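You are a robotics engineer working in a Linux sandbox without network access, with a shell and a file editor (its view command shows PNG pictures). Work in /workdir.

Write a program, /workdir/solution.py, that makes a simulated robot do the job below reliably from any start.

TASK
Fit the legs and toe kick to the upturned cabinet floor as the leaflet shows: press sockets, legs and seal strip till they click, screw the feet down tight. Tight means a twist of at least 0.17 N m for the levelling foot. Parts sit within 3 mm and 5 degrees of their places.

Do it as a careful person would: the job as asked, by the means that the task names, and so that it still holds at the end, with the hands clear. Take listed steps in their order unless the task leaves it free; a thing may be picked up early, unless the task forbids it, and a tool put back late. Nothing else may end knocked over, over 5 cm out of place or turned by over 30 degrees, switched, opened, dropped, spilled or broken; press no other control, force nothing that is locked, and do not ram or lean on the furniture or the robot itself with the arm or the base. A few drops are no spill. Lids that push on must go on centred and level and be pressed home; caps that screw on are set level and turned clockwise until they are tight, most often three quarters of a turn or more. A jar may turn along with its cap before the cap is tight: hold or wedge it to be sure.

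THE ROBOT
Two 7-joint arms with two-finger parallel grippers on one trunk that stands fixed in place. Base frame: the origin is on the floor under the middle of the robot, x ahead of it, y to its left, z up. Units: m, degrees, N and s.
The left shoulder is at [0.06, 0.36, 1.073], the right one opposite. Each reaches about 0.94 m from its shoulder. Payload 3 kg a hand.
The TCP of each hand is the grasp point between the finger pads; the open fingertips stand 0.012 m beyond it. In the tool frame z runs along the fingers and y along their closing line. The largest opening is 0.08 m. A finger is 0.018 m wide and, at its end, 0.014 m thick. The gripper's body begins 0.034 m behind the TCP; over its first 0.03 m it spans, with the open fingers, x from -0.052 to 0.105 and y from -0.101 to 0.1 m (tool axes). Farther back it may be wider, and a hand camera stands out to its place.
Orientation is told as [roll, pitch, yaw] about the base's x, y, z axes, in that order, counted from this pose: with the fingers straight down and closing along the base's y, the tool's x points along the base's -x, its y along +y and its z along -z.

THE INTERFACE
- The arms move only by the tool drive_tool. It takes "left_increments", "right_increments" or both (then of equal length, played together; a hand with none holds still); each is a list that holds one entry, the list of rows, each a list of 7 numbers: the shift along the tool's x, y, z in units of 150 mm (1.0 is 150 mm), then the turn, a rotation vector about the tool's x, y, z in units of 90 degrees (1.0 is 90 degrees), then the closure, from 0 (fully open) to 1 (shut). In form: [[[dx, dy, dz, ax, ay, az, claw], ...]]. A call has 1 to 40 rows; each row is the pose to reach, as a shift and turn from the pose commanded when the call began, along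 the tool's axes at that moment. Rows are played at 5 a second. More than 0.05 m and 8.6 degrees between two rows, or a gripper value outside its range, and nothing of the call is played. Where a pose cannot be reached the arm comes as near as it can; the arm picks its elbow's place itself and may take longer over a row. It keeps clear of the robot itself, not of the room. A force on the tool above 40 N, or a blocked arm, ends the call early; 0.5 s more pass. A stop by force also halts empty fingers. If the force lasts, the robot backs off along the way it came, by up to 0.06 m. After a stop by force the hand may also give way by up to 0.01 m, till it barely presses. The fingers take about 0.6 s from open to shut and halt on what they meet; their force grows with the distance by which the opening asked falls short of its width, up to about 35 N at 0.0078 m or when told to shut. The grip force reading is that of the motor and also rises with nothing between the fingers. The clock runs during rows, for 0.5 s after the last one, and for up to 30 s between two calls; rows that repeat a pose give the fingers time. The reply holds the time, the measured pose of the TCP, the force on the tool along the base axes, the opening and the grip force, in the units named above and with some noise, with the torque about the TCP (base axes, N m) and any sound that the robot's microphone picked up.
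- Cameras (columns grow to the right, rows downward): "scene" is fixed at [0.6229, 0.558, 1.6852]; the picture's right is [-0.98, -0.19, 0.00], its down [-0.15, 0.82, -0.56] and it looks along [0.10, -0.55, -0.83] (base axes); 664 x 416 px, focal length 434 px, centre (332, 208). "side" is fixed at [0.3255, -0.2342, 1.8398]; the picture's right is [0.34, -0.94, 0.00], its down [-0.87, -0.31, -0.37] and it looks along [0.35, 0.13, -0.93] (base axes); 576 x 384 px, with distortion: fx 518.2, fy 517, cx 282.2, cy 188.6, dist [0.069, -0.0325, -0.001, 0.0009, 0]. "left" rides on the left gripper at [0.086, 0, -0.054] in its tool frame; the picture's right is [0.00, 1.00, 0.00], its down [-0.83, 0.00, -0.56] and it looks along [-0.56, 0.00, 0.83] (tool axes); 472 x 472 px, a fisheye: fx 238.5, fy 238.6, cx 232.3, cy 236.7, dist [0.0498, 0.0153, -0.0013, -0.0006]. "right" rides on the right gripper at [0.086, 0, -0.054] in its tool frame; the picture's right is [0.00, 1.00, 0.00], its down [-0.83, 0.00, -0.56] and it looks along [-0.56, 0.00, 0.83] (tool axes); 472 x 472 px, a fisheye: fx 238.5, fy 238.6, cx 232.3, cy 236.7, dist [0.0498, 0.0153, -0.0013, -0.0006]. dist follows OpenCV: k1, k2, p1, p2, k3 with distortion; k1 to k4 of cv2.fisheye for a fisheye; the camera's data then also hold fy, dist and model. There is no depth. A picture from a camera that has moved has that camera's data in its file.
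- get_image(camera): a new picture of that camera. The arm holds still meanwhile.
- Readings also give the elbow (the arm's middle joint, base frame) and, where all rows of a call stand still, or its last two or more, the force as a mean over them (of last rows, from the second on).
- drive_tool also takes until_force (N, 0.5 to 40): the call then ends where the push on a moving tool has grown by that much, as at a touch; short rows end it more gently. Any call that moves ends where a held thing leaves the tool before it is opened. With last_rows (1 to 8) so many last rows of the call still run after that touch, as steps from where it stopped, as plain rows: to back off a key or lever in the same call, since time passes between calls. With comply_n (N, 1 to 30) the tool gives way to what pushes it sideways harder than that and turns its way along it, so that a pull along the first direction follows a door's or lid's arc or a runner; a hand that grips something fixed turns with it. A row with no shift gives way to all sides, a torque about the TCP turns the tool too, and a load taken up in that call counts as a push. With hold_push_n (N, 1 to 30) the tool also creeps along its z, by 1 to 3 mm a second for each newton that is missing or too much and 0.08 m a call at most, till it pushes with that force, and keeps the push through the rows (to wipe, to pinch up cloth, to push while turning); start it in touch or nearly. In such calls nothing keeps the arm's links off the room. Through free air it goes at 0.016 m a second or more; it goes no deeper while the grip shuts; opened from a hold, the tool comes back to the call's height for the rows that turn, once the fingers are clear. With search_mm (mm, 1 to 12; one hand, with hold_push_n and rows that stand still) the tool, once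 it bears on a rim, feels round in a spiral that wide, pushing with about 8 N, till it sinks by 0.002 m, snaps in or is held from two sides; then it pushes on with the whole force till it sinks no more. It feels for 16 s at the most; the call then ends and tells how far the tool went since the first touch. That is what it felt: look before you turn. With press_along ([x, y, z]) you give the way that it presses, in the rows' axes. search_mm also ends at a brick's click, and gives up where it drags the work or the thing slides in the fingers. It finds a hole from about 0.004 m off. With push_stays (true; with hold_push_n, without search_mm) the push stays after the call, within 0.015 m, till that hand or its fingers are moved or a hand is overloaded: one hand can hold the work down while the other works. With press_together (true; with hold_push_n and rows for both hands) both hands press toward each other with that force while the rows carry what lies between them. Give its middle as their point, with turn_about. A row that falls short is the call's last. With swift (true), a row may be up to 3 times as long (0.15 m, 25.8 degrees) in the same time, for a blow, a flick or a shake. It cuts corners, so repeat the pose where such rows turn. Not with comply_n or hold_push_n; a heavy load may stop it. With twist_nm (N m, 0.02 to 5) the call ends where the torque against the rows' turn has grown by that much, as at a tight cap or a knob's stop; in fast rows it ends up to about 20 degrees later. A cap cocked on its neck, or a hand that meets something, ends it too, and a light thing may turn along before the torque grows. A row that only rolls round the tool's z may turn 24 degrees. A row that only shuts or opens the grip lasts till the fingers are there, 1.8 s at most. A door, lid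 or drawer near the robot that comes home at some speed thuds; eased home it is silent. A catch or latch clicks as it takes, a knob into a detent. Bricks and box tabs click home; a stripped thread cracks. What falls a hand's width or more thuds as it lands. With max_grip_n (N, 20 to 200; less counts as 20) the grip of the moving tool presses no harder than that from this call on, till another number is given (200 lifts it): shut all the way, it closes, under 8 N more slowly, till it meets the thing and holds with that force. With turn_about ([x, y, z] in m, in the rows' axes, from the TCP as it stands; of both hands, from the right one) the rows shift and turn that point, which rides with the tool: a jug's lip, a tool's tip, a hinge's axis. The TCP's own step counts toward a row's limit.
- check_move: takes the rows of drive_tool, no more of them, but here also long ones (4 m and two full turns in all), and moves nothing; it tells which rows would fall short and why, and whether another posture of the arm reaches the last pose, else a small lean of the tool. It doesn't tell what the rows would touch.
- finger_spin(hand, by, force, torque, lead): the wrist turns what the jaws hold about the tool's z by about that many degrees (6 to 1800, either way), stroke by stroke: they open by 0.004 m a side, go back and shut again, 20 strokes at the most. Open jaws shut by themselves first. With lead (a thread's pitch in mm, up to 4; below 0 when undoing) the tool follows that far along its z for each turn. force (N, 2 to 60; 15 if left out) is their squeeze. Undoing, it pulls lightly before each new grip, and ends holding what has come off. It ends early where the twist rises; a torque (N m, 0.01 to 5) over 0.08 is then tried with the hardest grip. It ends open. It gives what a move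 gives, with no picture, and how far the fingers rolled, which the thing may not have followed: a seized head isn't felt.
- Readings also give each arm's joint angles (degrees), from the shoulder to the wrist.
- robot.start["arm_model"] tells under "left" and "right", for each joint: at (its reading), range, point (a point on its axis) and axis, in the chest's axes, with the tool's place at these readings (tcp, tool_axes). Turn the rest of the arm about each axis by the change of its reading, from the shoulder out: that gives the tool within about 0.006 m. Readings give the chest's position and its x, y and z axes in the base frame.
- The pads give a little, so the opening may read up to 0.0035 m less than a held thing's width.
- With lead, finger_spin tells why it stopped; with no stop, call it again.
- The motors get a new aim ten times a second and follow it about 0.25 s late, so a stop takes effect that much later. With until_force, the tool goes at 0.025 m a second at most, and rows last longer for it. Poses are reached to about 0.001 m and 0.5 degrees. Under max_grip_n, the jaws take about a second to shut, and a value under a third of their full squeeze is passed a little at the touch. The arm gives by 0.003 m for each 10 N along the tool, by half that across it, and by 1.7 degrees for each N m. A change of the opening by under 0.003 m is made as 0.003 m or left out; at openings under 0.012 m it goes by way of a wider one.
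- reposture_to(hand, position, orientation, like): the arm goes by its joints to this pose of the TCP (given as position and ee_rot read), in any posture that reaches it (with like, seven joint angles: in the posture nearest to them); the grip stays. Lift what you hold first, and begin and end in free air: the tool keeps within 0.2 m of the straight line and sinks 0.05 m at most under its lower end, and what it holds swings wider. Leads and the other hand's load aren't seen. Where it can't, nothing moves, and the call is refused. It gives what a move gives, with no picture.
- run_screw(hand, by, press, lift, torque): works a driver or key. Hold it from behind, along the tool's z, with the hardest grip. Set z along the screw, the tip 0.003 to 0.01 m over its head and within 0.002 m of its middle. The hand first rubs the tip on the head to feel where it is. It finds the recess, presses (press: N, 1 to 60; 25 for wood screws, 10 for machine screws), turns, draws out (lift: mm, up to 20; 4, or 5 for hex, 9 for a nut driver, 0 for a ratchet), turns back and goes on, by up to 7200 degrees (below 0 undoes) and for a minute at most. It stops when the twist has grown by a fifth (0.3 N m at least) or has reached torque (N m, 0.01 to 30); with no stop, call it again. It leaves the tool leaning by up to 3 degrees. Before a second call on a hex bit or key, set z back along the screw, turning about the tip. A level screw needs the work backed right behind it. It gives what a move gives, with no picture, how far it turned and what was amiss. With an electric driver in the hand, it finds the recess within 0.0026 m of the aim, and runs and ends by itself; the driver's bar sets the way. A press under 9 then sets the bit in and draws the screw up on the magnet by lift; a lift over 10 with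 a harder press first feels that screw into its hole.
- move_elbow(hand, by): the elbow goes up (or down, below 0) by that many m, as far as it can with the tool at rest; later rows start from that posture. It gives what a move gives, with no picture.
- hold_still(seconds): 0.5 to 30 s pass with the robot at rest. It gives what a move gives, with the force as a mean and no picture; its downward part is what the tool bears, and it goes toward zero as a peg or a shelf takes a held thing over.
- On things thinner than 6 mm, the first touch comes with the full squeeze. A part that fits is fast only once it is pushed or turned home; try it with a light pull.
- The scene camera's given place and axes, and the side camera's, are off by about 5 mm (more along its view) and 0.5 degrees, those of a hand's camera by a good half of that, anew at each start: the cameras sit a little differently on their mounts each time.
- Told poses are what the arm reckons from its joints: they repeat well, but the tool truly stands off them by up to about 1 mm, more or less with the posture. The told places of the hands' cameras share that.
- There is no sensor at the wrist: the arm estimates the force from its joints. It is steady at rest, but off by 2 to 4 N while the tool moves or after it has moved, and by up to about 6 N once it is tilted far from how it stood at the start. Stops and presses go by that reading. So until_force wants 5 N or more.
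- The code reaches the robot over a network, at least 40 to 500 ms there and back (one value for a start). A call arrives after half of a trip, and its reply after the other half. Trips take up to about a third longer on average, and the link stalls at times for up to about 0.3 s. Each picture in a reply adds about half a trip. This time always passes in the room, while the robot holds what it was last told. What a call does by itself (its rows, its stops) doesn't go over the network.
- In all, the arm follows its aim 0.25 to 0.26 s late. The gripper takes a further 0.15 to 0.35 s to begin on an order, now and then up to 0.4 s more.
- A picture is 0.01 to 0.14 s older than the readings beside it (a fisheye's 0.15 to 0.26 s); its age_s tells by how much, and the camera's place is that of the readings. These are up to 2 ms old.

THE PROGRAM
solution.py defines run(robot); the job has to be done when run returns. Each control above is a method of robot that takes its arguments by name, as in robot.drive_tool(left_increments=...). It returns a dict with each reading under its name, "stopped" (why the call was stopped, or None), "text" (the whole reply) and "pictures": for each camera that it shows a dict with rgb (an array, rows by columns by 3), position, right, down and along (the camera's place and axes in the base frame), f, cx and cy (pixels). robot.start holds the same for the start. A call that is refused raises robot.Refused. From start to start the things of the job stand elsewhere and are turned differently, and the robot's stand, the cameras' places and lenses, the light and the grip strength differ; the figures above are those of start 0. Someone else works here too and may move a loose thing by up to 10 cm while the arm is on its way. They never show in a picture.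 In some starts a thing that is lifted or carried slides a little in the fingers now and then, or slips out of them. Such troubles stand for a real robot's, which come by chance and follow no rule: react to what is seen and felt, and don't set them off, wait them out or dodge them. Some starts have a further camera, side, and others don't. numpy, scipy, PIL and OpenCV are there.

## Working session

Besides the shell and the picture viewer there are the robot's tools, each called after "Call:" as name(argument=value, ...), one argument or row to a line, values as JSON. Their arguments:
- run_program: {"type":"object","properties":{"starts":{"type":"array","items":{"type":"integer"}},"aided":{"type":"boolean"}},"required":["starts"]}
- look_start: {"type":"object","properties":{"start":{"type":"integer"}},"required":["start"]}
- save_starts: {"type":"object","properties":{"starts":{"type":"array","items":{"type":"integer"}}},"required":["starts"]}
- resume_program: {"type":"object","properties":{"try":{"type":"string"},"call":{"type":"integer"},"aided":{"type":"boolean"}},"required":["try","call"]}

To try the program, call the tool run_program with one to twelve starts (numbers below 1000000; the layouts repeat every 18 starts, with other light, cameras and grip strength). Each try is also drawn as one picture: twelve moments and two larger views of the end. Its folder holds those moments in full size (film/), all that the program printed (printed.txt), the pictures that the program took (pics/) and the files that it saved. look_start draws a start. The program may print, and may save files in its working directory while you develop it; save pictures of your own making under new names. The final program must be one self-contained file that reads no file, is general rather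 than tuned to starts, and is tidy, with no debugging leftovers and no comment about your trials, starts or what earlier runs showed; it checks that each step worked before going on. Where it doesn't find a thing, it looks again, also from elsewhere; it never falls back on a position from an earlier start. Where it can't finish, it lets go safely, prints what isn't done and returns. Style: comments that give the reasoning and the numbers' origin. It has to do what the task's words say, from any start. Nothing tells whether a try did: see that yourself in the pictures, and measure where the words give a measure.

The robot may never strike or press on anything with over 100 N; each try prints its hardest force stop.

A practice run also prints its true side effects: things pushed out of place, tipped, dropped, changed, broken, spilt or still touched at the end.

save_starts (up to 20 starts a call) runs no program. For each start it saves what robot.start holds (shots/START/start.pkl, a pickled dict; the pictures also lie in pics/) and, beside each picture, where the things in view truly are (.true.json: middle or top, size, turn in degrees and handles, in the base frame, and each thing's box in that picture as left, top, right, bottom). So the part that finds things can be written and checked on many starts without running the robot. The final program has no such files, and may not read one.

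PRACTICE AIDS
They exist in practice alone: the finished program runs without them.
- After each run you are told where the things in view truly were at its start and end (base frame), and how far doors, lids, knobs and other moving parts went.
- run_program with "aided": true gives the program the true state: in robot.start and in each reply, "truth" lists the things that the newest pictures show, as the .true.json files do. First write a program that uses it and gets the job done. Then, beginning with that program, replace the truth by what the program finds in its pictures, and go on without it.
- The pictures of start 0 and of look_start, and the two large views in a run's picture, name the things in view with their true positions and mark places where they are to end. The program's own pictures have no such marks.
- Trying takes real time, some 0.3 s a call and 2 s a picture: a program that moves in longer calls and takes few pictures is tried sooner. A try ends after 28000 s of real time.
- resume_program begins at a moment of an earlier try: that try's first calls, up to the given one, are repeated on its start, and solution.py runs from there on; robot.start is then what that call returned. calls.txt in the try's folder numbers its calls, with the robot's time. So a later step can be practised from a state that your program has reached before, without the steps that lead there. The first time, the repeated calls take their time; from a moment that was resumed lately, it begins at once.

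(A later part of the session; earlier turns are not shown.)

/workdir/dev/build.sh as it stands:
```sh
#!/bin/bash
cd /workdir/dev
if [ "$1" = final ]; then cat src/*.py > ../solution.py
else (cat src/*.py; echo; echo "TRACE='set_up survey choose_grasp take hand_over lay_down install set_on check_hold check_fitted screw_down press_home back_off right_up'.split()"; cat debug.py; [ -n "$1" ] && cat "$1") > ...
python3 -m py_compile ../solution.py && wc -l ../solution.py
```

```bash
cd /workdir/dev; cat L C; ls ../runs | tail -5; ./L 025_start4 0 330 | cut -c1-210
```

```text
#!/bin/bash
# L rundir [from] [to] : log without the calls
grep -v "^\[.*\]     \. \|survey\|   look" /workdir/runs/$1*/log.txt | awk -v a=${2:-0} -v b=${3:-99999} '{s=substr($0,2,4)+0; if(substr($0,1,1)!="[" || (s>=a && s<=b)) print}' | cut -c1-${W:-200}
#!/bin/bash
cat /workdir/runs/$1*/log.txt | awk -v a=${2:-0} -v b=${3:-99999} '{s=substr($0,2,4)+0; if(s>=a && s<=b) print}' | sed 's/  */ /g; s/stopped in row//; s/the force on the tool changed by as much as was asked.*/touch/' | cut -c1-${W:-230}
021_start0
022_start0
024_start4
024_start7
025_start4
[   0    0.0] > set_up
[  70   98.3] < set_up None 30.0s panel [687.64 -85.39 738.4 ] 0.04 drift [-0.5   0.05 -0.1 ] bench [ 0.51 -0.54] [1.03 0.61] clutter 1588 seal strip@[ 666.27 -490.66  730.9 ] 1.00 | foot@[ 940.11 -31
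[  70   98.3] ADVANCE socket 0
[  70   98.3] > choose_grasp list function 0
[  70   98.3] < choose_grasp Grasp(left socket [572.83 304.45 740.4 ] [572.61 304.69 754.14] lean [-3.66 -3.4 ] yaw -47.1 cost 20) 1.3s 
[  70   98.3] > take Grasp(left socket [572.83 304.45 740.4 ] [572.61 304.69 754.14] lean [-3.66 -3.4 ] yaw -47.1 cost 20)
[  77  137.4] > check_hold left
[  78  137.4]   fit check_hold [20] 1 step [-0.03  0.1   0.07 -0.04 -0.07 -0.02] spread [0.17 0.12 0.18 0.28 0.34 0.36] seen 0.57 sup 0.86
[  78  137.4] < check_hold None 0.0s [ 2.55  0.12 33.71] axis [-0.09 -0.   -1.  ]
[  78  137.4] ADVANCE socket 0
[  78  137.4] > install left 0 [773.21   9.76 762.2 ] lean [-2.49 -4.25] yaw -30.0 0
[  78  137.4] > set_on left 0 [773.21   9.76 762.2 ] lean [-2.49 -4.25] yaw -30.0
[  81  141.9] > check_hold left View
[  81  141.9]   fit check_hold [21] 1 step [0.04 0.47 0.14 0.01 0.12 0.07] spread [0.16 0.13 0.16 0.27 0.33 0.36] seen 0.57 sup 0.89
[  81  141.9] < check_hold None 0.0s [ 2.65  0.59 33.85] axis [-0.09 -0.   -1.  ]
[  81  141.9]   fit sight_seat [21] 16 step [-0.05  0.39 -0.03  0.    0.   -0.29] spread [0.16 0.21 0.26 0.   0.   0.13] seen 0.54 sup 0.62
[  82  145.7] < set_on [772.95   9.74 762.32] lean [-2.57 -4.35] yaw -30.2 0.2s z 763.4
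[  82  145.7] > press_home left [772.95   9.74 762.32] lean [-2.57 -4.35] yaw -30.2
[  86  152.9] > check_fitted left socket 0
[  87  152.9]   fit sight_seat [22] 16 step [-0.82 -0.81  0.11  0.    0.    0.24] spread [0.22 0.54 0.38 0.   0.   0.2 ] seen 0.47 sup 0.64
[  87  152.9]   fit check_fitted [22] 1 step [ 0.38  0.28 -0.48 -0.56  0.77 -0.28] spread [0.35 0.24 0.49 0.6  0.64 0.45] seen 1.00 sup 0.80
[  87  152.9] ADVANCE socket 1
[  87  152.9] > choose_grasp list function 1
[  87  152.9] < choose_grasp Grasp(right socket [570.89 111.55 740.4 ] [570.89 111.55 754.15] lean [0. 0.] yaw 93.5 cost 0) 0.9s 
[  87  152.9] > take Grasp(right socket [570.89 111.55 740.4 ] [570.89 111.55 754.15] lean [0. 0.] yaw 93.5 cost 0)
[  99  173.8] > check_hold right
[ 100  173.8]   fit check_hold [24] 1 step [ 0.06 -0.65 -0.48 -0.02 -0.21  0.24] spread [0.16 0.13 0.18 0.28 0.36 0.35] seen 0.58 sup 0.85
[ 100  173.8] < check_hold None 0.0s [-0.06 -0.63 33.27] axis [ 0. -0. -1.]
[ 100  173.8] ADVANCE socket 1
[ 100  173.8] > install right 1 [ 772.13 -180.38  761.67] lean [-0.19  0.08] yaw 60.2 0
[ 100  173.8] > set_on right 1 [ 772.13 -180.38  761.67] lean [-0.19  0.08] yaw 60.2
[ 103  177.8] > check_hold right View
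[ 103  177.8]   fit check_hold [25] 1 step [-0.85 -0.42 -0.63  0.01 -0.3   0.14] spread [0.16 0.13 0.16 0.28 0.36 0.39] seen 0.57 sup 0.93
[ 103  177.8] < check_hold None 0.0s [-1.08 -1.06 32.64] axis [ 0.01 -0.   -1.  ]
[ 103  177.8]   fit sight_seat [25] 13 step [0.81 0.84 0.73 0.   0.   0.2 ] spread [0.12 0.2  0.17 0.   0.   0.11] seen 0.40 sup 1.00
[ 104  181.5] < set_on [ 772.15 -180.07  761.78] lean [-0.45  0.24] yaw 60.6 0.2s z 763.2
[ 104  181.5] > press_home right [ 772.15 -180.07  761.78] lean [-0.45  0.24] yaw 60.6
[ 108  188.7] > check_fitted right socket 1
[ 109  188.7]   fit sight_seat [26] 13 step [ 0.16 -0.01 -0.06  0.    0.   -0.  ] spread [0.32 0.38 0.38 0.   0.   0.16] seen 0.43 sup 0.96
[ 109  188.7]   fit check_fitted [26] 1 step [ 0.01 -0.29  0.09  0.06  0.01  0.18] spread [0.2  0.28 0.35 0.68 0.57 0.38] seen 1.00 sup 1.00
[ 109  188.7] ADVANCE socket 2
[ 109  188.7] > choose_grasp list function 2
[ 109  188.7] < choose_grasp Grasp(left socket [689.2  337.87 740.4 ] [689.2  337.87 754.15] lean [0. 0.] yaw -36.1 cost 0) 0.7s 
[ 109  188.7] > take Grasp(left socket [689.2  337.87 740.4 ] [689.2  337.87 754.15] lean [0. 0.] yaw -36.1 cost 0)
[ 118  205.6] > check_hold left
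[ 119  205.6]   fit check_hold [28] 1 step [ 0.37  0.32  0.42 -0.06  0.22  1.49] spread [0.2  0.22 0.18 0.29 0.35 0.47] seen 0.57 sup 0.74
[ 119  205.6] < check_hold None 0.0s [ 0.5   0.36 34.17] axis [-0. -0. -1.]
[ 119  205.6] ADVANCE socket 2
[ 119  205.6] > install left 2 [642.82   9.21 762.58] lean [-0.23 -0.  ] yaw -73.3 0
[ 119  205.6] > set_on left 2 [642.82   9.21 762.58] lean [-0.23 -0.  ] yaw -73.3
[ 122  209.6] > check_hold left View
[ 122  209.6]   fit check_hold [29] 1 step [ 0.24 -0.35  0.39 -0.01  0.24  0.28] spread [0.2  0.22 0.18 0.29 0.35 0.48] seen 0.59 sup 0.79
[ 122  209.6] < check_hold None 0.0s [ 0.89  0.02 34.56] axis [-0.01 -0.   -1.  ]
[ 122  209.6]   fit sight_seat [29] 10 step [ 0.54 -0.25 -0.78  0.    0.   -0.03] spread [0.26 0.37 0.26 0.   0.   0.16] seen 0.55 sup 0.65
[ 123  213.3] < set_on [643.77   8.83 762.19] lean [-0.46 -0.06] yaw -73.1 0.2s z 764.2
[ 123  213.3] > press_home left [643.77   8.83 762.19] lean [-0.46 -0.06] yaw -73.1
[ 127  220.1] > check_fitted left socket 2
[ 128  220.1]   fit sight_seat [30] 10 step [-0.42  0.2  -0.14  0.    0.   -0.11] spread [0.49 0.52 0.39 0.   0.   0.22] seen 0.55 sup 0.68
[ 128  220.1]   fit check_fitted [30] 1 step [ 0.17 -0.29 -1.56  0.46  0.38 -0.02] spread [0.29 0.34 0.46 0.71 0.58 0.62] seen 1.00 sup 0.79
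[ 128  220.1] ADVANCE socket 3
[ 128  220.1] > choose_grasp list function 3
[ 128  220.1] < choose_grasp Grasp(right socket [580.17 206.25 740.4 ] [580.17 206.25 754.15] lean [0. 0.] yaw 87.5 cost 2) 0.4s 
[ 128  220.1] > take Grasp(right socket [580.17 206.25 740.4 ] [580.17 206.25 754.15] lean [0. 0.] yaw 87.5 cost 2)
[ 139  240.2] > check_hold right
[ 140  240.2]   fit check_hold [32] 1 step [-0.63 -0.57 -0.36  0.02 -0.22 -0.01] spread [0.15 0.13 0.15 0.28 0.35 0.36] seen 0.55 sup 0.95
[ 140  240.2] < check_hold None 0.0s [-0.76 -0.58 33.39] axis [ 0.  0. -1.]
[ 140  240.2] ADVANCE socket 3
[ 140  240.2] > install right 3 [ 642.48 -180.66  761.79] lean [-0.18  0.13] yaw 60.0 0
[ 140  240.2] > set_on right 3 [ 642.48 -180.66  761.79] lean [-0.18  0.13] yaw 60.0
[ 143  244.6] > check_hold right View
[ 143  244.6]   fit check_hold [33] 1 step [-0.16 -0.02  0.02  0.01  0.09 -0.2 ] spread [0.16 0.12 0.14 0.28 0.34 0.37] seen 0.57 sup 0.98
[ 143  244.6] < check_hold None 0.0s [-0.87 -0.61 33.4 ] axis [ 0.  0. -1.]
[ 143  244.6]   fit sight_seat [33] 7 step [0.45 0.15 0.03 0.   0.   0.14] spread [0.2  0.23 0.23 0.   0.   0.11] seen 0.30 sup 0.86
[ 145  265.5] < set_on [ 642.84 -180.63  761.84] lean [-0.1   0.09] yaw 60.0 0.2s z 763.1
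[ 145  265.5] > press_home right [ 642.84 -180.63  761.84] lean [-0.1   0.09] yaw 60.0
[ 150  274.3] > check_fitted right socket 3
[ 151  274.3]   fit sight_seat [34] 7 step [-1.05 -0.93 -0.1   0.    0.   -0.22] spread [0.55 0.43 0.36 0.   0.   0.18] seen 0.38 sup 0.89
[ 151  274.3]   fit check_fitted [34] 1 step [-0.09 -0.25 -0.02  0.16  0.04 -0.44] spread [0.21 0.28 0.36 0.66 0.53 0.41] seen 1.00 sup 1.00
[ 151  274.3] ADVANCE leg 0
[ 169  302.3] > choose_grasp list function 0
[ 169  302.3] < choose_grasp Grasp(left leg [654.35 209.26 736.6 ] [650.35 229.88 740.35] lean [0. 0.] yaw -79.0 cost 23) 2.4s 
[ 169  302.3] > take Grasp(left leg [654.35 209.26 736.6 ] [650.35 229.88 740.35] lean [0. 0.] yaw -79.0 cost 23)
[ 175  317.8] > check_hold left
[ 176  317.8]   fit check_hold [42] 1 step [ 0.1   0.31 -0.02 -0.01 -0.01  0.3 ] spread [0.26 0.15 0.22 0.3  0.38 0.33] seen 0.40 sup 0.78
[ 176  317.8] < check_hold None 0.0s [16.1   0.39  3.73] axis [-1.   -0.01 -0.  ]
[ 176  317.8] ADVANCE leg 0
[ 176  317.8] > hand_over left [686.44  -9.91 854.78] lean [-50.   0.] yaw -89.7 Grasp(right leg [686.75 -26.2  868.4 ] [686.75 -36.79 880.  ] lean [50.  0.] yaw 90.0 cost 0)
[ 179  323.2] > check_hold left
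[ 180  323.2]   fit check_hold [43] 1 step [-0.81 -0.28 -0.17  0.   -0.01 -0.8 ] spread [0.25 0.17 0.22 0.3  0.4  0.42] seen 0.38 sup 0.63
[ 180  323.2]   fit check_hold [43] 1 step [-1.16 -0.34 -0.35  0.02  7.7   1.68] spread [0.63 0.14 0.67 0.99 1.05 0.34] seen 0.44 sup 0.77
[ 180  323.2]   fit check_hold [43] 1 step [-1.02 -0.33 -0.51  0.1  -3.37  1.7 ] spread [0.68 0.13 0.72 0.99 1.21 0.41] seen 0.44 sup 0.69
[ 180  323.2]   fit check_hold [43] 1 step [-4.27 -0.21  2.98 -0.04 14.59  2.01] spread [1.55 0.42 1.99 0.99 2.26 0.62] seen 0.29 sup 0.81
[ 180  323.2]   fit check_hold [43] 1 step [-6.56 -0.48 -0.06  0.07  8.19  1.75] spread [0.73 0.15 0.78 0.99 1.31 0.41] seen 0.43 sup 0.71
[ 180  323.2]   fit check_hold [43] 1 step [-6.84  0.96  0.27 -0.17  5.6  -3.57] spread [0.58 0.17 0.56 0.98 0.67 0.67] seen 0.65 sup 0.58
[ 180  323.2]   fit check_hold [43] 1 step [-4.09  0.92 -2.16  0.06  4.99 -2.8 ] spread [0.74 0.26 0.77 0.99 3.48 1.13] seen 0.37 sup 0.66
[ 180  323.2]   fit check_hold [43] 1 step [1.39 0.23 2.92 0.   3.25 2.2 ] spread [1.51 0.37 1.94 0.99 2.13 0.53] seen 0.30 sup 0.76
[ 180  323.2]   fit check_hold [43] 1 step [ 4.25 -0.14  0.57  0.02 -4.15  1.81] spread [0.72 0.15 0.76 0.99 1.07 0.38] seen 0.46 sup 0.67
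[ 180  323.2]   fit check_hold [43] 1 step [-0.65  0.1   4.3  -0.01 11.88  2.15] spread [1.39 0.46 1.98 0.99 2.17 0.6 ] seen 0.32 sup 0.77
[ 180  323.2]   fit check_hold [43] 1 step [-5.25 -0.03 -2.2  -0.03  2.47  2.25] spread [1.48 0.37 1.96 0.99 2.2  0.55] seen 0.30 sup 0.78
[ 180  323.2]   fit check_hold [43] 1 step [-4.21  0.3  -3.44 -0.02  5.57 -0.47] spread [0.51 0.18 0.5  0.98 0.75 0.8 ] seen 0.65 sup 0.74
[ 180  323.2]   fit check_hold [43] 1 step [-7.25 -0.18 -0.47  0.    9.68  2.42] spread [1.45 0.41 2.04 0.99 2.4  0.65] seen 0.32 sup 0.70
[ 180  323.2]   fit check_hold [43] 1 step [ 7.42 -1.75  1.62  0.13 -7.13 -0.54] spread [0.92 0.47 1.63 0.99 2.68 1.  ] seen 0.55 sup 0.21
[ 180  323.2]   fit check_hold [43] 1 step [ 8.17 -0.74 -1.2   0.04 -7.88 -2.54] spread [0.7  0.27 0.79 0.99 1.13 0.62] seen 0.63 sup 0.26
[ 180  323.2]   fit check_hold [43] 1 step [ 1.09 -0.81  2.81  0.04  4.67  1.7 ] spread [2.74 1.13 2.15 1.   3.57 1.96] seen 0.47 sup 0.10
[ 180  323.2]   fit check_hold [43] 1 step [-0.88  0.04 -0.13  0.01  0.04  2.08] spread [1.38 0.39 2.   0.99 2.25 0.53] seen 0.33 sup 0.82
[ 180  323.2]   fit check_hold [43] 1 step [-0.14  0.05 -1.99  0.06  4.62  0.64] spread [1.07 0.19 1.16 0.98 0.88 0.64] seen 0.50 sup 0.75
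[ 180  323.2]   fit check_hold [43] 1 step [-3.49 -0.02  1.5  -0.01  6.92  2.06] spread [1.26 0.43 2.11 0.99 2.86 0.6 ] seen 0.32 sup 0.78
[ 180  323.2]   fit check_hold [43] 1 step [ 8.18 -0.1   2.39 -0.01 -3.84  0.37] spread [1.04 1.01 1.91 0.99 2.07 1.72] seen 0.59 sup 0.17
[ 180  323.2]   fit check_hold [43] 1 step [-6.84  0.03 -7.07  0.02  4.33  0.61] spread [1.31 0.24 1.46 0.99 1.05 0.69] seen 0.48 sup 0.71
[ 180  323.2]   fit check_hold [43] 1 step [ 9.89 -0.16  1.96  0.   -1.48  0.93] spread [0.71 1.05 2.   0.99 2.74 1.62] seen 0.51 sup 0.22
[ 180  323.2]   fit check_hold [43] 1 step [ 4.32  0.21 -0.01 -0.02 -5.31 -0.66] spread [0.95 0.94 1.81 0.99 2.01 1.51] seen 0.59 sup 0.25
[ 180  323.2]   fit check_hold [43] 1 step [  5.85   0.13  -1.11  -0.02 -12.87   0.36] spread [0.97 0.97 1.71 0.99 1.72 1.69] seen 0.58 sup 0.26
[ 180  323.2]   fit check_hold [43] 1 step [ 3.98 -0.16  1.62  0.02 -1.11  0.38] spread [0.63 0.88 1.48 0.99 2.13 1.37] seen 0.51 sup 0.25
[ 180  323.2]   fit check_hold [43] 1 step [-5.65 -0.21 -3.05 -0.01  5.25 -2.77] spread [1.52 0.38 2.14 0.99 1.77 0.63] seen 0.48 sup 0.58
[ 180  323.2]   fit check_hold [43] 1 step [-3.44 -0.31 -4.52  0.02  2.46  1.  ] spread [1.59 0.39 1.84 0.99 1.23 0.72] seen 0.52 sup 0.66
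[ 180  323.2]   fit check_hold [43] 1 step [-5.49 -0.07 -1.08 -0.02  1.9   1.98] spread [1.17 0.49 2.23 0.98 2.9  0.64] seen 0.32 sup 0.78
[ 180  323.2] < check_hold None 0.2s [9.2  0.8  9.59] axis [-1.   -0.04  0.  ]
[ 187  332.9]   fit hand_over [44] 1 step [ 0.25  7.44 -0.8   1.01  1.91  1.58] spread [0.23 1.06 0.2  0.88 1.3  1.53] seen 0.76 sup 0.84
[ 196  348.7] > check_hold right
[ 197  348.7]   fit check_hold [45] 1 step [ 0.12 -0.48  0.14  0.01  0.02  0.12] spread [0.27 0.1  0.22 0.21 0.35 1.21] seen 0.56 sup 0.81
[ 197  348.7] < check_hold None 0.0s [ 8.64 -0.47 52.15] axis [-0.17 -0.   -0.98]
[ 197  348.7] ADVANCE leg 0
[ 197  348.7] > install right 0 [772.08   8.69 799.26] lean [ 7.08 -7.08] yaw 45.1 0
[ 197  348.7] > set_on right 0 [772.08   8.69 799.26] lean [ 7.08 -7.08] yaw 45.1
[ 200  352.9] > check_hold right View
[ 200  352.9]   fit check_hold [46] 1 step [ 0.49 -0.02  0.35  0.1   0.07 -0.34] spread [0.27 0.12 0.2  0.22 0.34 1.22] seen 0.58 sup 0.82
[ 200  352.9] < check_hold None 0.0s [ 9.2  -0.64 52.49] axis [-0.18  0.   -0.98]
[ 200  352.9]   fit sight_seat [46] 4 step [-0.25 -0.06  0.3   0.    0.    0.11] spread [0.12 0.14 0.25 0.   0.   0.09] seen 0.34 sup 0.99
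[ 201  357.7] < set_on [772.12   8.93 799.99] lean [ 7.23 -7.03] yaw 45.0 0.1s z 802.1
[ 201  357.7] > press_home right [772.12   8.93 799.99] lean [ 7.23 -7.03] yaw 45.0
[ 205  365.2] > check_fitted right leg 0
[ 206  365.2]   fit sight_seat [47] 4 step [ 0.79 -0.16 -0.14  0.    0.   -0.11] spread [0.11 0.15 0.2  0.   0.   0.08] seen 0.46 sup 1.00
[ 206  365.2]   fit check_fitted [47] 1 step [-0.04  0.05 -0.4   0.01  0.05  0.  ] spread [0.39 0.4  0.55 0.6  0.58 0.  ] seen 0.61 sup 0.99
[ 206  365.2] ADVANCE leg 1
[ 206  365.2] > choose_grasp list function 1
[ 206  365.2] < choose_grasp Grasp(left leg [755.24 226.33 736.6 ] [768.2  242.86 740.35] lean [0. 0.] yaw -128.1 cost 12) 0.6s 
[ 206  365.2] > take Grasp(left leg [755.24 226.33 736.6 ] [768.2  242.86 740.35] lean [0. 0.] yaw -128.1 cost 12)
[ 218  386.4] > check_hold left
[ 219  386.4]   fit check_hold [49] 1 step [-0.49  0.38 -0.14 -0.   -0.01 -0.38] spread [0.26 0.14 0.21 0.3  0.37 0.31] seen 0.38 sup 0.70
[ 219  386.4]   fit check_hold [49] 1 step [-0.77  0.3  -0.23  0.    2.57  0.2 ] spread [0.76 0.22 0.7  0.99 2.89 0.92] seen 0.38 sup 0.72
[ 219  386.4]   fit check_hold [49] 1 step [-1.4   0.    0.26  0.02 -2.98  1.67] spread [0.64 0.14 0.68 0.99 1.13 0.36] seen 0.46 sup 0.68
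[ 219  386.4]   fit check_hold [49] 1 step [-0.66  0.44  1.03  0.02  2.28 -2.65] spread [1.91 0.4  2.   1.   4.18 1.42] seen 0.23 sup 0.89
[ 219  386.4] < check_hold None 0.0s [14.46 -0.26  7.42] axis [-0.98  0.05 -0.17]
[ 219  386.4] ADVANCE leg 1
[ 219  386.4] > hand_over left [686.87  -8.84 855.11] lean [-40.14   0.  ] yaw -92.6 Grasp(right leg [687.28 -26.42 868.4 ] [687.28 -36.57 880.44] lean [40.14  0.  ] yaw 89.6 cost 0)
[ 222  392.2] > check_hold left
[ 223  392.2]   fit check_hold [50] 1 step [-0.37 -0.71 -0.06  0.   -0.03 -0.49] spread [0.27 0.15 0.22 0.3  0.4  0.42] seen 0.29 sup 0.86
< truncated lines 158-184 >
...1.46 2.63] seen 0.72 sup 0.61
[ 242  420.0]   fit check_hold [53] 1 step [ 8.58 -1.13 -2.01 -0.44  4.36 -1.12] spread [1.06 0.26 0.54 0.46 0.93 2.56] seen 0.69 sup 0.50
[ 242  420.0]   fit check_hold [53] 1 step [-1.64  0.74 -4.64  0.99  6.41 -0.81] spread [1.04 0.14 0.37 0.34 1.11 2.74] seen 0.71 sup 0.64
[ 242  420.0]   fit check_hold [53] 1 step [-1.36  0.52 -4.11  0.8  -3.54 -0.86] spread [1.21 0.2  0.41 0.39 1.29 2.7 ] seen 0.71 sup 0.60
[ 242  420.0]   fit check_hold [53] 1 step [ 3.73 -0.21  3.74  0.76 -4.36  2.36] spread [1.49 0.37 0.89 0.7  0.87 2.25] seen 0.80 sup 0.46
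[ 242  420.0]   fit check_hold [53] 1 step [-1.35 -0.7   4.89 -1.01 -5.9  -1.06] spread [1.21 0.4  0.73 0.52 0.91 2.79] seen 0.83 sup 0.46
[ 242  420.0]   fit check_hold [53] 1 step [-0.13 -0.94  4.04  0.66 -0.09 -1.48] spread [1.71 0.31 0.76 0.61 1.69 2.51] seen 0.83 sup 0.40
[ 242  420.0]   fit check_hold [53] 1 step [ 0.38 -0.75  1.54  0.1  -5.44 -0.36] spread [1.21 0.39 0.77 0.72 0.76 2.24] seen 0.82 sup 0.38
[ 242  420.0]   fit check_hold [53] 1 step [ 7.25 -1.33 -4.65 -0.76 -5.17 -0.5 ] spread [1.43 0.22 0.7  0.49 1.21 2.64] seen 0.69 sup 0.45
[ 242  420.0]   fit check_hold [53] 1 step [ 1.88  0.22 -3.15  0.62 -0.74 -1.07] spread [1.24 0.26 0.36 0.46 1.37 2.58] seen 0.72 sup 0.60
[ 242  420.0]   fit check_hold [53] 1 step [ 7.82 -1.14 -7.68 -0.33  4.69 -1.21] spread [1.11 0.26 0.57 0.46 0.96 2.57] seen 0.70 sup 0.49
[ 242  420.0] < check_hold None 0.2s [-0.47 -0.66 51.06] axis [ 0.03  0.   -1.  ]
[ 242  420.0]   fit sight_seat [53] 5 step [ 0.18  0.61  0.23  0.    0.   -0.01] spread [0.11 0.15 0.18 0.   0.   0.07] seen 0.59 sup 0.92
[ 243  425.1] < set_on [ 773.3  -179.74  797.68] lean [-1.36  0.81] yaw 59.6 0.3s z 798.9
[ 243  425.1] > press_home right [ 773.3  -179.74  797.68] lean [-1.36  0.81] yaw 59.6
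[ 248  433.6] > check_fitted right leg 1
[ 249  433.6]   fit sight_seat [54] 5 step [ 0.01 -0.01  0.23  0.    0.    0.01] spread [0.13 0.18 0.22 0.   0.   0.07] seen 0.59 sup 0.93
[ 249  433.6]   fit check_fitted [54] 1 step [-0.06  0.02  0.32  0.02  0.24  0.  ] spread [0.37 0.42 0.71 0.61 0.45 0.  ] seen 0.63 sup 0.90
[ 249  433.6] ADVANCE leg 2
[ 249  433.6] > choose_grasp list function 2
[ 249  433.6] < choose_grasp Grasp(left leg [732.06 130.94 736.6 ] [718.01 146.54 740.35] lean [0. 0.] yaw -48.0 cost 11) 0.5s 
[ 249  433.6] > take Grasp(left leg [732.06 130.94 736.6 ] [718.01 146.54 740.35] lean [0. 0.] yaw -48.0 cost 11)
[ 259  451.3] > check_hold left
[ 260  451.3]   fit check_hold [56] 1 step [-0.57  0.21 -0.17 -0.   -0.02  0.73] spread [0.26 0.16 0.22 0.3  0.39 0.44] seen 0.37 sup 0.74
[ 260  451.3] < check_hold None 0.0s [15.42  0.41  3.59] axis [-1.   -0.01 -0.  ]
[ 260  451.3] ADVANCE leg 2
[ 260  451.3] > hand_over left [687.27  -8.02 855.68] lean [-44.99   0.  ] yaw -89.3 Grasp(right leg [687.49 -25.81 868.4 ] [687.49 -36.94 879.54] lean [44.99 -0.  ] yaw 90.0 cost 0)
[ 263  456.5] > check_hold left
[ 264  456.5]   fit check_hold [57] 1 step [-0.23  0.06 -0.08 -0.    0.02 -0.28] spread [0.27 0.16 0.22 0.3  0.4  0.36] seen 0.37 sup 0.73
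[ 264  456.5] < check_hold None 0.0s [15.2   0.39  3.51] axis [-1.   -0.01 -0.  ]
[ 271  465.9]   fit hand_over [58] 1 step [-0.26  0.31 -0.58  0.46  0.27  0.25] spread [0.14 0.82 0.18 0.57 1.42 1.4 ] seen 0.73 sup 0.88
[ 280  480.8] > check_hold right
[ 281  480.8]   fit check_hold [59] 1 step [ 0.14 -0.71 -0.03  0.07  0.01 -0.03] spread [0.3  0.1  0.22 0.16 0.35 1.49] seen 0.55 sup 0.72
[ 281  480.8]   fit check_hold [59] 1 step [ 0.84 -0.77 -1.17 -0.03 -0.45  0.04] spread [0.63 0.1  0.3  0.16 0.8  2.85] seen 0.54 sup 0.82
[ 281  480.8]   fit check_hold [59] 1 step [ 1.78 -0.48 -1.26 -0.76 -6.46  0.65] spread [0.73 0.14 0.37 0.31 1.01 2.77] seen 0.56 sup 0.55
[ 281  480.8]   fit check_hold [59] 1 step [ 1.09 -0.78 -1.23 -0.04 11.05  0.01] spread [0.62 0.1  0.31 0.16 0.77 2.84] seen 0.54 sup 0.82
[ 281  480.8]   fit check_hold [59] 1 step [-3.3  -0.56 -1.01 -0.89  4.33  0.74] spread [0.67 0.16 0.33 0.27 0.91 2.77] seen 0.57 sup 0.54
[ 281  480.8]   fit check_hold [59] 1 step [-3.61 -0.56 -2.22 -0.84 -7.09  0.78] spread [0.7  0.15 0.34 0.29 0.98 2.78] seen 0.57 sup 0.58
[ 281  480.8]   fit check_hold [59] 1 step [-4.2  -0.8  -0.3  -0.07 10.4  -0.2 ] spread [0.7  0.11 0.32 0.18 0.86 2.83] seen 0.54 sup 0.76
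[ 281  480.8]   fit check_hold [59] 1 step [ 6.36 -0.73 -0.93  0.03  0.1   0.12] spread [0.67 0.09 0.35 0.16 0.86 2.91] seen 0.53 sup 0.83
[ 281  480.8]   fit check_hold [59] 1 step [  5.84  -0.72   0.3    0.04 -11.32   0.03] spread [0.72 0.09 0.33 0.17 0.91 2.89] seen 0.54 sup 0.83
[ 281  480.8]   fit check_hold [59] 1 step [ 6.6  -0.75 -2.27 -0.01 11.4   0.05] spread [0.66 0.1  0.34 0.16 0.83 2.89] seen 0.54 sup 0.82
[ 281  480.8]   fit check_hold [59] 1 step [ 0.92 -0.87  0.23 -0.2  -0.07  0.05] spread [0.95 0.15 0.45 0.23 1.01 2.9 ] seen 0.72 sup 0.53
[ 281  480.8]   fit check_hold [59] 1 step [-0.13 -0.67  1.27  0.14 -9.58 -0.1 ] spread [1.15 0.2  0.49 0.31 1.24 2.95] seen 0.71 sup 0.52
[ 281  480.8]   fit check_hold [59] 1 step [ 2.68 -0.93 -1.12 -0.49  4.87 -0.78] spread [0.93 0.22 0.48 0.41 0.9  2.64] seen 0.70 sup 0.62
[ 281  480.8]   fit check_hold [59] 1 step [-2.06 -0.42  2.42  0.53 -5.31  0.59] spread [0.94 0.26 0.53 0.38 0.91 2.74] seen 0.74 sup 0.58
[ 281  480.8]   fit check_hold [59] 1 step [ -4.38  -0.72   3.78  -0.03 -10.81   0.03] spread [1.1  0.2  0.5  0.32 1.18 2.95] seen 0.75 sup 0.49
[ 281  480.8]   fit check_hold [59] 1 step [ 0.04 -0.67  1.47 -0.27  0.01 -1.03] spread [0.9  0.32 0.56 0.57 0.78 2.33] seen 0.72 sup 0.63
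[ 281  480.8]   fit check_hold [59] 1 step [ 6.98 -0.82 -0.7  -0.37 -3.77 -0.49] spread [0.95 0.15 0.45 0.31 0.97 2.75] seen 0.69 sup 0.58
[ 281  480.8]   fit check_hold [59] 1 step [ 3.9  -0.32  2.5   0.75 -6.98 -0.61] spread [1.29 0.22 0.47 0.33 1.41 2.93] seen 0.71 sup 0.54
[ 281  480.8]   fit check_hold [59] 1 step [ 9.06 -0.68 -0.13 -0.34  3.88 -1.07] spread [0.98 0.27 0.55 0.48 0.91 2.53] seen 0.70 sup 0.57
[ 281  480.8]   fit check_hold [59] 1 step [ 1.65 -0.6  -1.77  0.24 -2.41  0.03] spread [0.97 0.21 0.5  0.33 0.99 2.9 ] seen 0.73 sup 0.53
[ 281  480.8]   fit check_hold [59] 1 step [  2.19  -0.77  -1.59   0.03 -12.18   0.11] spread [1.04 0.18 0.47 0.28 1.03 2.93] seen 0.73 sup 0.52
[ 281  480.8]   fit check_hold [59] 1 step [ 3.88 -0.72 -3.51 -0.3   2.25 -0.85] spread [1.01 0.31 0.63 0.53 0.98 2.47] seen 0.73 sup 0.56
[ 281  480.8]   fit check_hold [59] 1 step [-0.05 -0.48  2.82  0.13 -9.86  0.04] spread [0.88 0.36 0.54 0.53 0.78 2.61] seen 0.79 sup 0.57
[ 281  480.8]   fit check_hold [59] 1 step [ -1.98  -0.45   2.9    0.33 -13.46   0.14] spread [1.05 0.26 0.52 0.38 1.04 2.96] seen 0.78 sup 0.46
[ 281  480.8]   fit check_hold [59] 1 step [-1.28 -0.39  2.9   0.12  0.66 -0.38] spread [0.95 0.38 0.6  0.54 0.76 2.53] seen 0.80 sup 0.57
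[ 281  480.8]   fit check_hold [59] 1 step [ 8.38 -1.47 -0.43 -0.69 -5.54 -2.58] spread [1.12 0.28 0.63 0.45 1.08 2.63] seen 0.75 sup 0.46
[ 281  480.8]   fit check_hold [59] 1 step [ 5.16 -0.98  1.35 -0.1  -9.49  0.14] spread [1.33 0.2  0.58 0.31 1.22 2.93] seen 0.74 sup 0.47
[ 281  480.8]   fit check_hold [59] 1 step [ 7.53 -0.76 -2.25 -0.2   4.37 -0.35] spread [1.09 0.28 0.63 0.5  1.03 2.57] seen 0.72 sup 0.46
[ 281  480.8] < check_hold None 0.2s [ 0.15 -0.77 52.72] axis [-0.  0. -1.]
[ 281  480.8] ADVANCE leg 2
[ 281  480.8] > install right 2 [642.93   9.55 799.12] lean [0.03 0.07] yaw 74.9 0
[ 281  480.8] > set_on right 2 [642.93   9.55 799.12] lean [0.03 0.07] yaw 74.9
[ 284  484.9] > check_hold right View
[ 284  484.9]   fit check_hold [60] 1 step [-0.21  0.15 -0.15  0.15 -0.15 -0.09] spread [0.28 0.1  0.22 0.15 0.33 1.48] seen 0.54 sup 0.86
[ 284  484.9] < check_hold None 0.0s [-0.2  -0.76 52.57] axis [ 0.  0. -1.]
[ 284  484.9]   fit sight_seat [60] 6 step [ 0.08  0.08  0.13  0.    0.   -0.01] spread [0.14 0.18 0.21 0.   0.   0.09] seen 0.38 sup 0.93
[ 285  489.4] < set_on [643.1    9.39 799.1 ] lean [-0.08  0.25] yaw 74.8 0.2s z 799.3
[ 285  489.4] > press_home right [643.1    9.39 799.1 ] lean [-0.08  0.25] yaw 74.8
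[ 289  496.7] > check_fitted right leg 2
[ 290  496.7]   fit sight_seat [61] 6 step [ 0.12 -0.41  0.01  0.    0.    0.1 ] spread [0.16 0.2  0.27 0.   0.   0.11] seen 0.37 sup 0.89
[ 290  496.7]   fit check_fitted [61] 1 step [-0.01 -0.    0.06 -0.04 -0.02  0.  ] spread [0.36 0.45 0.66 0.65 0.4  0.  ] seen 0.63 sup 0.97
[ 290  496.7] ADVANCE leg 3
[ 290  496.7] > choose_grasp list function 3
[ 290  496.7] < choose_grasp Grasp(left leg [873.59 307.7  736.6 ] [854.07 298.33 740.29] lean [ 4.33 -9.01] yaw 25.6 cost 37) 1.0s 
[ 290  496.7] > take Grasp(left leg [873.59 307.7  736.6 ] [854.07 298.33 740.29] lean [ 4.33 -9.01] yaw 25.6 cost 37)
[ 299  513.6] > check_hold left
[ 300  513.6]   fit check_hold [63] 1 step [-0.22  0.89  0.02 -0.02  0.09 -2.28] spread [0.25 0.14 0.22 0.3  0.4  0.64] seen 0.56 sup 0.53
[ 300  513.6]   fit check_hold [63] 1 step [-0.95  0.29  0.91  0.02  7.01  0.64] spread [0.62 0.14 0.66 0.98 0.65 0.4 ] seen 0.59 sup 0.86
[ 300  513.6] < check_hold None 0.0s [14.8   0.47 -0.05] axis [-0.96 -0.01  0.29]
[ 300  513.6] ADVANCE leg 3
[ 300  513.6] > hand_over left [687.55  -5.16 858.27] lean [-53.5   0. ] yaw -89.3 Grasp(right leg [687.85 -26.06 868.4 ] [687.85 -38.72 877.77] lean [53.5 -0. ] yaw 89.8 cost 0)
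[ 305  522.8] > check_hold left
[ 306  522.8]   fit check_hold [64] 1 step [-0.19  0.58  0.04 -0.03  0.12 -2.34] spread [0.26 0.17 0.22 0.3  0.38 0.52] seen 0.66 sup 0.42
[ 306  522.8]   fit check_hold [64] 1 step [-2.43  0.05  2.06 -0.12  0.79 -2.07] spread [1.24 0.3  1.36 0.99 1.21 0.7 ] seen 0.46 sup 0.69
[ 306  522.8]   fit check_hold [64] 1 step [ 1.66 -0.22 -0.77 -0.    1.23 -0.42] spread [0.43 0.55 1.11 0.99 4.27 2.65] seen 0.79 sup 0.72
[ 306  522.8]   fit check_hold [64] 1 step [ 0.83 -0.79 -1.09  0.09  6.74  3.39] spread [0.67 0.15 0.68 0.99 0.7  0.6 ] seen 0.56 sup 0.57
[ 306  522.8]   fit check_hold [64] 1 step [-7.43  0.42  1.02 -0.14  0.44 -2.28] spread [1.25 0.28 1.34 0.99 1.14 0.72] seen 0.51 sup 0.60
[ 306  522.8]   fit check_hold [64] 1 step [-3.99 -0.17 -0.95  0.01  0.9  -0.38] spread [0.44 0.55 1.11 0.99 4.13 2.64] seen 0.83 sup 0.65
[ 306  522.8]   fit check_hold [64] 1 step [-4.43 -1.2  -0.97  0.11  7.14  3.71] spread [0.67 0.14 0.67 0.99 0.76 0.6 ] seen 0.57 sup 0.53
[ 306  522.8]   fit check_hold [64] 1 step [ 2.6  -0.2   3.18 -0.07 -0.79 -2.39] spread [1.16 0.29 1.28 0.99 1.08 0.76] seen 0.46 sup 0.73
[ 306  522.8]   fit check_hold [64] 1 step [ 7.48 -0.31 -0.76 -0.01  1.78 -0.32] spread [0.44 0.54 1.09 0.99 4.3  2.64] seen 0.79 sup 0.69
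[ 306  522.8]   fit check_hold [64] 1 step [ 4.23 -0.79  1.05  0.05  4.36  1.97] spread [1.16 0.18 1.3  0.99 1.16 0.83] seen 0.55 sup 0.44
[ 306  522.8]   fit check_hold [64] 1 step [-3.61 -0.05 -2.58 -0.06 -0.31 -1.78] spread [1.11 0.29 1.24 0.99 1.09 0.62] seen 0.45 sup 0.74
[ 306  522.8]   fit check_hold [64] 1 step [ 1.28 -0.25 -6.24 -0.01  4.09 -0.22] spread [0.44 0.55 1.08 0.99 4.56 2.68] seen 0.79 sup 0.68
[ 306  522.8]   fit check_hold [64] 1 step [-2.02 -0.6  -5.25  0.01 11.39  0.05] spread [1.11 0.19 1.14 0.99 0.88 0.63] seen 0.58 sup 0.57
[ 306  522.8]   fit check_hold [64] 1 step [-3.52 -0.14 -8.4   0.01  6.82  0.67] spread [0.41 0.13 0.27 0.98 0.36 0.64] seen 0.95 sup 0.57
[ 306  522.8]   fit check_hold [64] 1 step [-6.07 -0.25 -5.32  0.02 -1.48 -0.35] spread [0.48 0.45 0.4  0.99 0.54 2.55] seen 0.92 sup 0.37
[ 306  522.8]   fit check_hold [64] 1 step [ -6.93  -2.6  -11.79  -0.06  14.36  -3.42] spread [0.85 0.25 0.45 0.99 0.46 0.89] seen 0.73 sup 0.18
[ 306  522.8]   fit check_hold [64] 1 step [ 0.92 -0.34 -0.74 -0.03 -1.89 -1.84] spread [1.37 0.31 1.61 0.99 1.36 0.69] seen 0.45 sup 0.71
[ 306  522.8]   fit check_hold [64] 1 step [ 6.82 -0.27 -6.35 -0.    4.16 -0.22] spread [0.43 0.56 1.06 0.99 4.59 2.68] seen 0.79 sup 0.68
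[ 306  522.8]   fit check_hold [64] 1 step [-0.41 -0.15  0.38  0.04  0.59  2.61] spread [1.65 0.42 2.2  0.99 1.78 0.93] seen 0.44 sup 0.47
[ 306  522.8]   fit check_hold [64] 1 step [-4.36 -0.2  -8.31 -0.08  0.5  -1.23] spread [0.52 0.21 0.51 0.98 0.55 0.52] seen 0.69 sup 0.69
[ 306  522.8]   fit check_hold [64] 1 step [-2.75 -0.35 -7.51  0.08 -7.6   1.34] spread [0.62 0.25 0.64 0.98 0.66 0.66] seen 0.67 sup 0.70
[ 306  522.8]   fit check_hold [64] 1 step [-7.01 -0.39 -4.75  0.06 -0.09  2.47] spread [1.62 0.43 2.23 0.99 1.82 0.93] seen 0.45 sup 0.51
[ 306  522.8]   fit check_hold [64] 1 step [ 8.52  0.31  2.77 -0.06 -3.23 -0.41] spread [1.18 1.03 2.38 0.98 2.56 2.26] seen 0.60 sup 0.11
[ 306  522.8]   fit check_hold [64] 1 step [-9.24 -1.2  -7.81  0.38 -2.27  5.48] spread [0.67 0.25 0.61 0.98 0.58 1.14] seen 0.61 sup 0.56
[ 306  522.8]   fit check_hold [64] 1 step [14.02  0.25 -0.46 -0.01 -8.06 -0.29] spread [0.58 0.77 1.49 0.99 2.65 1.73] seen 0.61 sup 0.17
[ 306  522.8]   fit check_hold [64] 1 step [-1.71 -0.42 -2.85 -0.   -4.85 -1.31] spread [1.6  0.36 2.1  0.98 1.59 0.67] seen 0.45 sup 0.66
[ 306  522.8]   fit check_hold [64] 1 step [-0.79 -0.44 -2.86  0.25 -6.55  3.93] spread [1.75 0.34 1.99 0.98 1.29 0.82] seen 0.53 sup 0.37
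[ 306  522.8]   fit check_hold [64] 1 step [-4.63 -0.4  -3.    0.04  5.34 -0.28] spread [1.34 0.38 1.9  0.98 1.46 0.56] seen 0.52 sup 0.63
[ 306  522.8] < check_hold None 0.2s [11.17 -0.03  3.45] axis [-0.96  0.02  0.29]
[ 313  532.8]   fit hand_over [65] 1 step [-0.16  3.34  0.48 -2.56 -0.14 -0.62] spread [0.22 1.31 0.24 1.01 1.53 1.33] seen 0.74 sup 0.59
[ 321  546.6] > check_hold right
[ 322  546.6]   fit check_hold [66] 1 step [ 0.14 -1.01  0.12 -0.29  0.03 -0.02] spread [0.29 0.1  0.23 0.16 0.34 1.48] seen 0.56 sup 0.66
[ 322  546.6]   fit check_hold [66] 1 step [-2.8  -0.47  2.45 -0.16  3.88  0.46] spread [0.82 0.17 0.29 0.26 0.98 2.8 ] seen 0.58 sup 0.78
[ 322  546.6]   fit check_hold [66] 1 step [-1.91 -0.31  2.32 -0.61 -1.82  1.34] spread [0.98 0.16 0.33 0.5  1.32 2.48] seen 0.61 sup 0.71
[ 322  546.6]   fit check_hold [66] 1 step [-2.41 -0.62  2.27  0.01 13.79  0.29] spread [0.88 0.17 0.3  0.21 0.97 2.7 ] seen 0.58 sup 0.92
[ 322  546.6] < check_hold None 0.0s [-0.77 -0.65 54.99] axis [-0.03  0.   -1.  ]
[ 322  546.6] ADVANCE leg 3
[ 322  546.6] > install right 3 [ 642.14 -182.94  801.34] lean [ 1.57 -0.86] yaw 60.2 0
[ 322  546.6] > set_on right 3 [ 642.14 -182.94  801.34] lean [ 1.57 -0.86] yaw 60.2
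[ 326  551.7] > check_hold right View
[ 326  551.7]   fit check_hold [67] 1 step [-0.02  0.44 -0.02  0.12  0.06 -0.05] spread [0.29 0.11 0.19 0.16 0.32 1.47] seen 0.57 sup 0.78
[ 326  551.7] < check_hold None 0.0s [-0.73 -0.32 54.97] axis [-0.03  0.   -1.  ]
[ 326  551.7]   fit sight_seat [67] 7 step [-0.36  0.    0.14  0.    0.    0.01] spread [0.18 0.2  0.31 0.   0.   0.1 ] seen 0.38 sup 0.91
[ 327  556.7] < set_on [ 642.17 -183.17  801.46] lean [ 1.68 -0.78] yaw 60.3 0.2s z 803.4
[ 327  556.7] > press_home right [ 642.17 -183.17  801.46] lean [ 1.68 -0.78] yaw 60.3
```

```bash
cd /workdir/dev; cat tw.py t11.py sub.py; sed -i 's/if who not in (.fit_resting., .find_leaflet.):/if who not in ("fit_resting", "find_leaflet", "check_hold", "measure_hold"):/' debug.py; ./build.sh; ALL=1 python3 t11.py 025 4 42 43 49 50 56 57 63 64
```

```text
from lib import *
KN={k.name:k for k in KINDS}
def load_world(d):
    w=pickle.load(open(d+'/world.pkl','rb'))
    b=Bench.__new__(Bench); b.panel=w['panel']; b.height=b.panel[2,3]-0.018; b.low,b.high=w['low'],w['high']
    W=World(b,Thing(LEAFLET,w['leaflet'])); W.clutter=w['clutter']; W.loose=[KN[n].at(p) for n,p in w['loose']]
    return W
def vload(d,n):
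    r=pickle.load(open(f'{d}/v{n:03d}.pkl','rb')); v=View(r['pic'],r['mount'],r['pose'],r['opening']); v.r=r
    mk=lambda L:[KN[n].at(p) for n,p in L or []]
    v.loose,v.fitted=mk(r['loose']),mk(r['fitted']); v.held=r['held'] and KN[r['held'][0]].at(r['pose']@r['held'][1])
    return v
def plot_world(W,out='/workdir/v/a.png'):
    im=np.full((620,1250,3),255,np.uint8)
    f=lambda p:(int((0.65-p[1])*1000),int((1.08-p[0])*1000))
    c=W.cloud(); c=c[np.argsort(c[:,2])]
    for p in c: cv2.circle(im,f(p),2,tuple(int(x) for x in cv2.applyColorMap(np.uint8([[min(255,max(0,(p[2]-0.72)*2500))]]),cv2.COLORMAP_JET)[0,0]),-1)
    for p in W.clutter: cv2.circle(im,f(p),1,(0,0,0),-1)
    cv2.rectangle(im,f(W.bench.low),f(W.bench.high),(0,0,0)); cv2.imwrite(out,im)
from tw import *
d=glob.glob('../runs/'+sys.argv[1]+'*')[0]; ims=[]
crop=int(os.environ.get('CROP',400)); sc=float(os.environ.get('SC',2))
for n in map(int,sys.argv[3:]):
    v=vload(d,n); th=([v.held] if v.held else []) if os.environ.get('HELD','1')=='1' else []
    if os.environ.get('ALL'): th+=v.loose+v.fitted
    ims.append(label(draw(v,th,sc,crop=crop if not os.environ.get('ALL') else None,gamma=float(os.environ.get('G',0.5))),str(n)))
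montage(ims,int(sys.argv[2]))
def sub(p,*pairs):
    p='/workdir/dev/'+p; s=open(p).read()
    for a,b in pairs:
        assert s.count(a)==1,(p,a,s.count(a))
        s=s.replace(a,b)
    open(p,'w').write(s)
def between(p,start,end,new):
    p='/workdir/dev/'+p; s=open(p).read(); assert s.count(start)==1,(start,s.count(start))
    a=s.index(start); b=s.index(end,a) if end else len(s)
    open(p,'w').write(s[:a]+new+s[b:])
1668 ../solution.py
```

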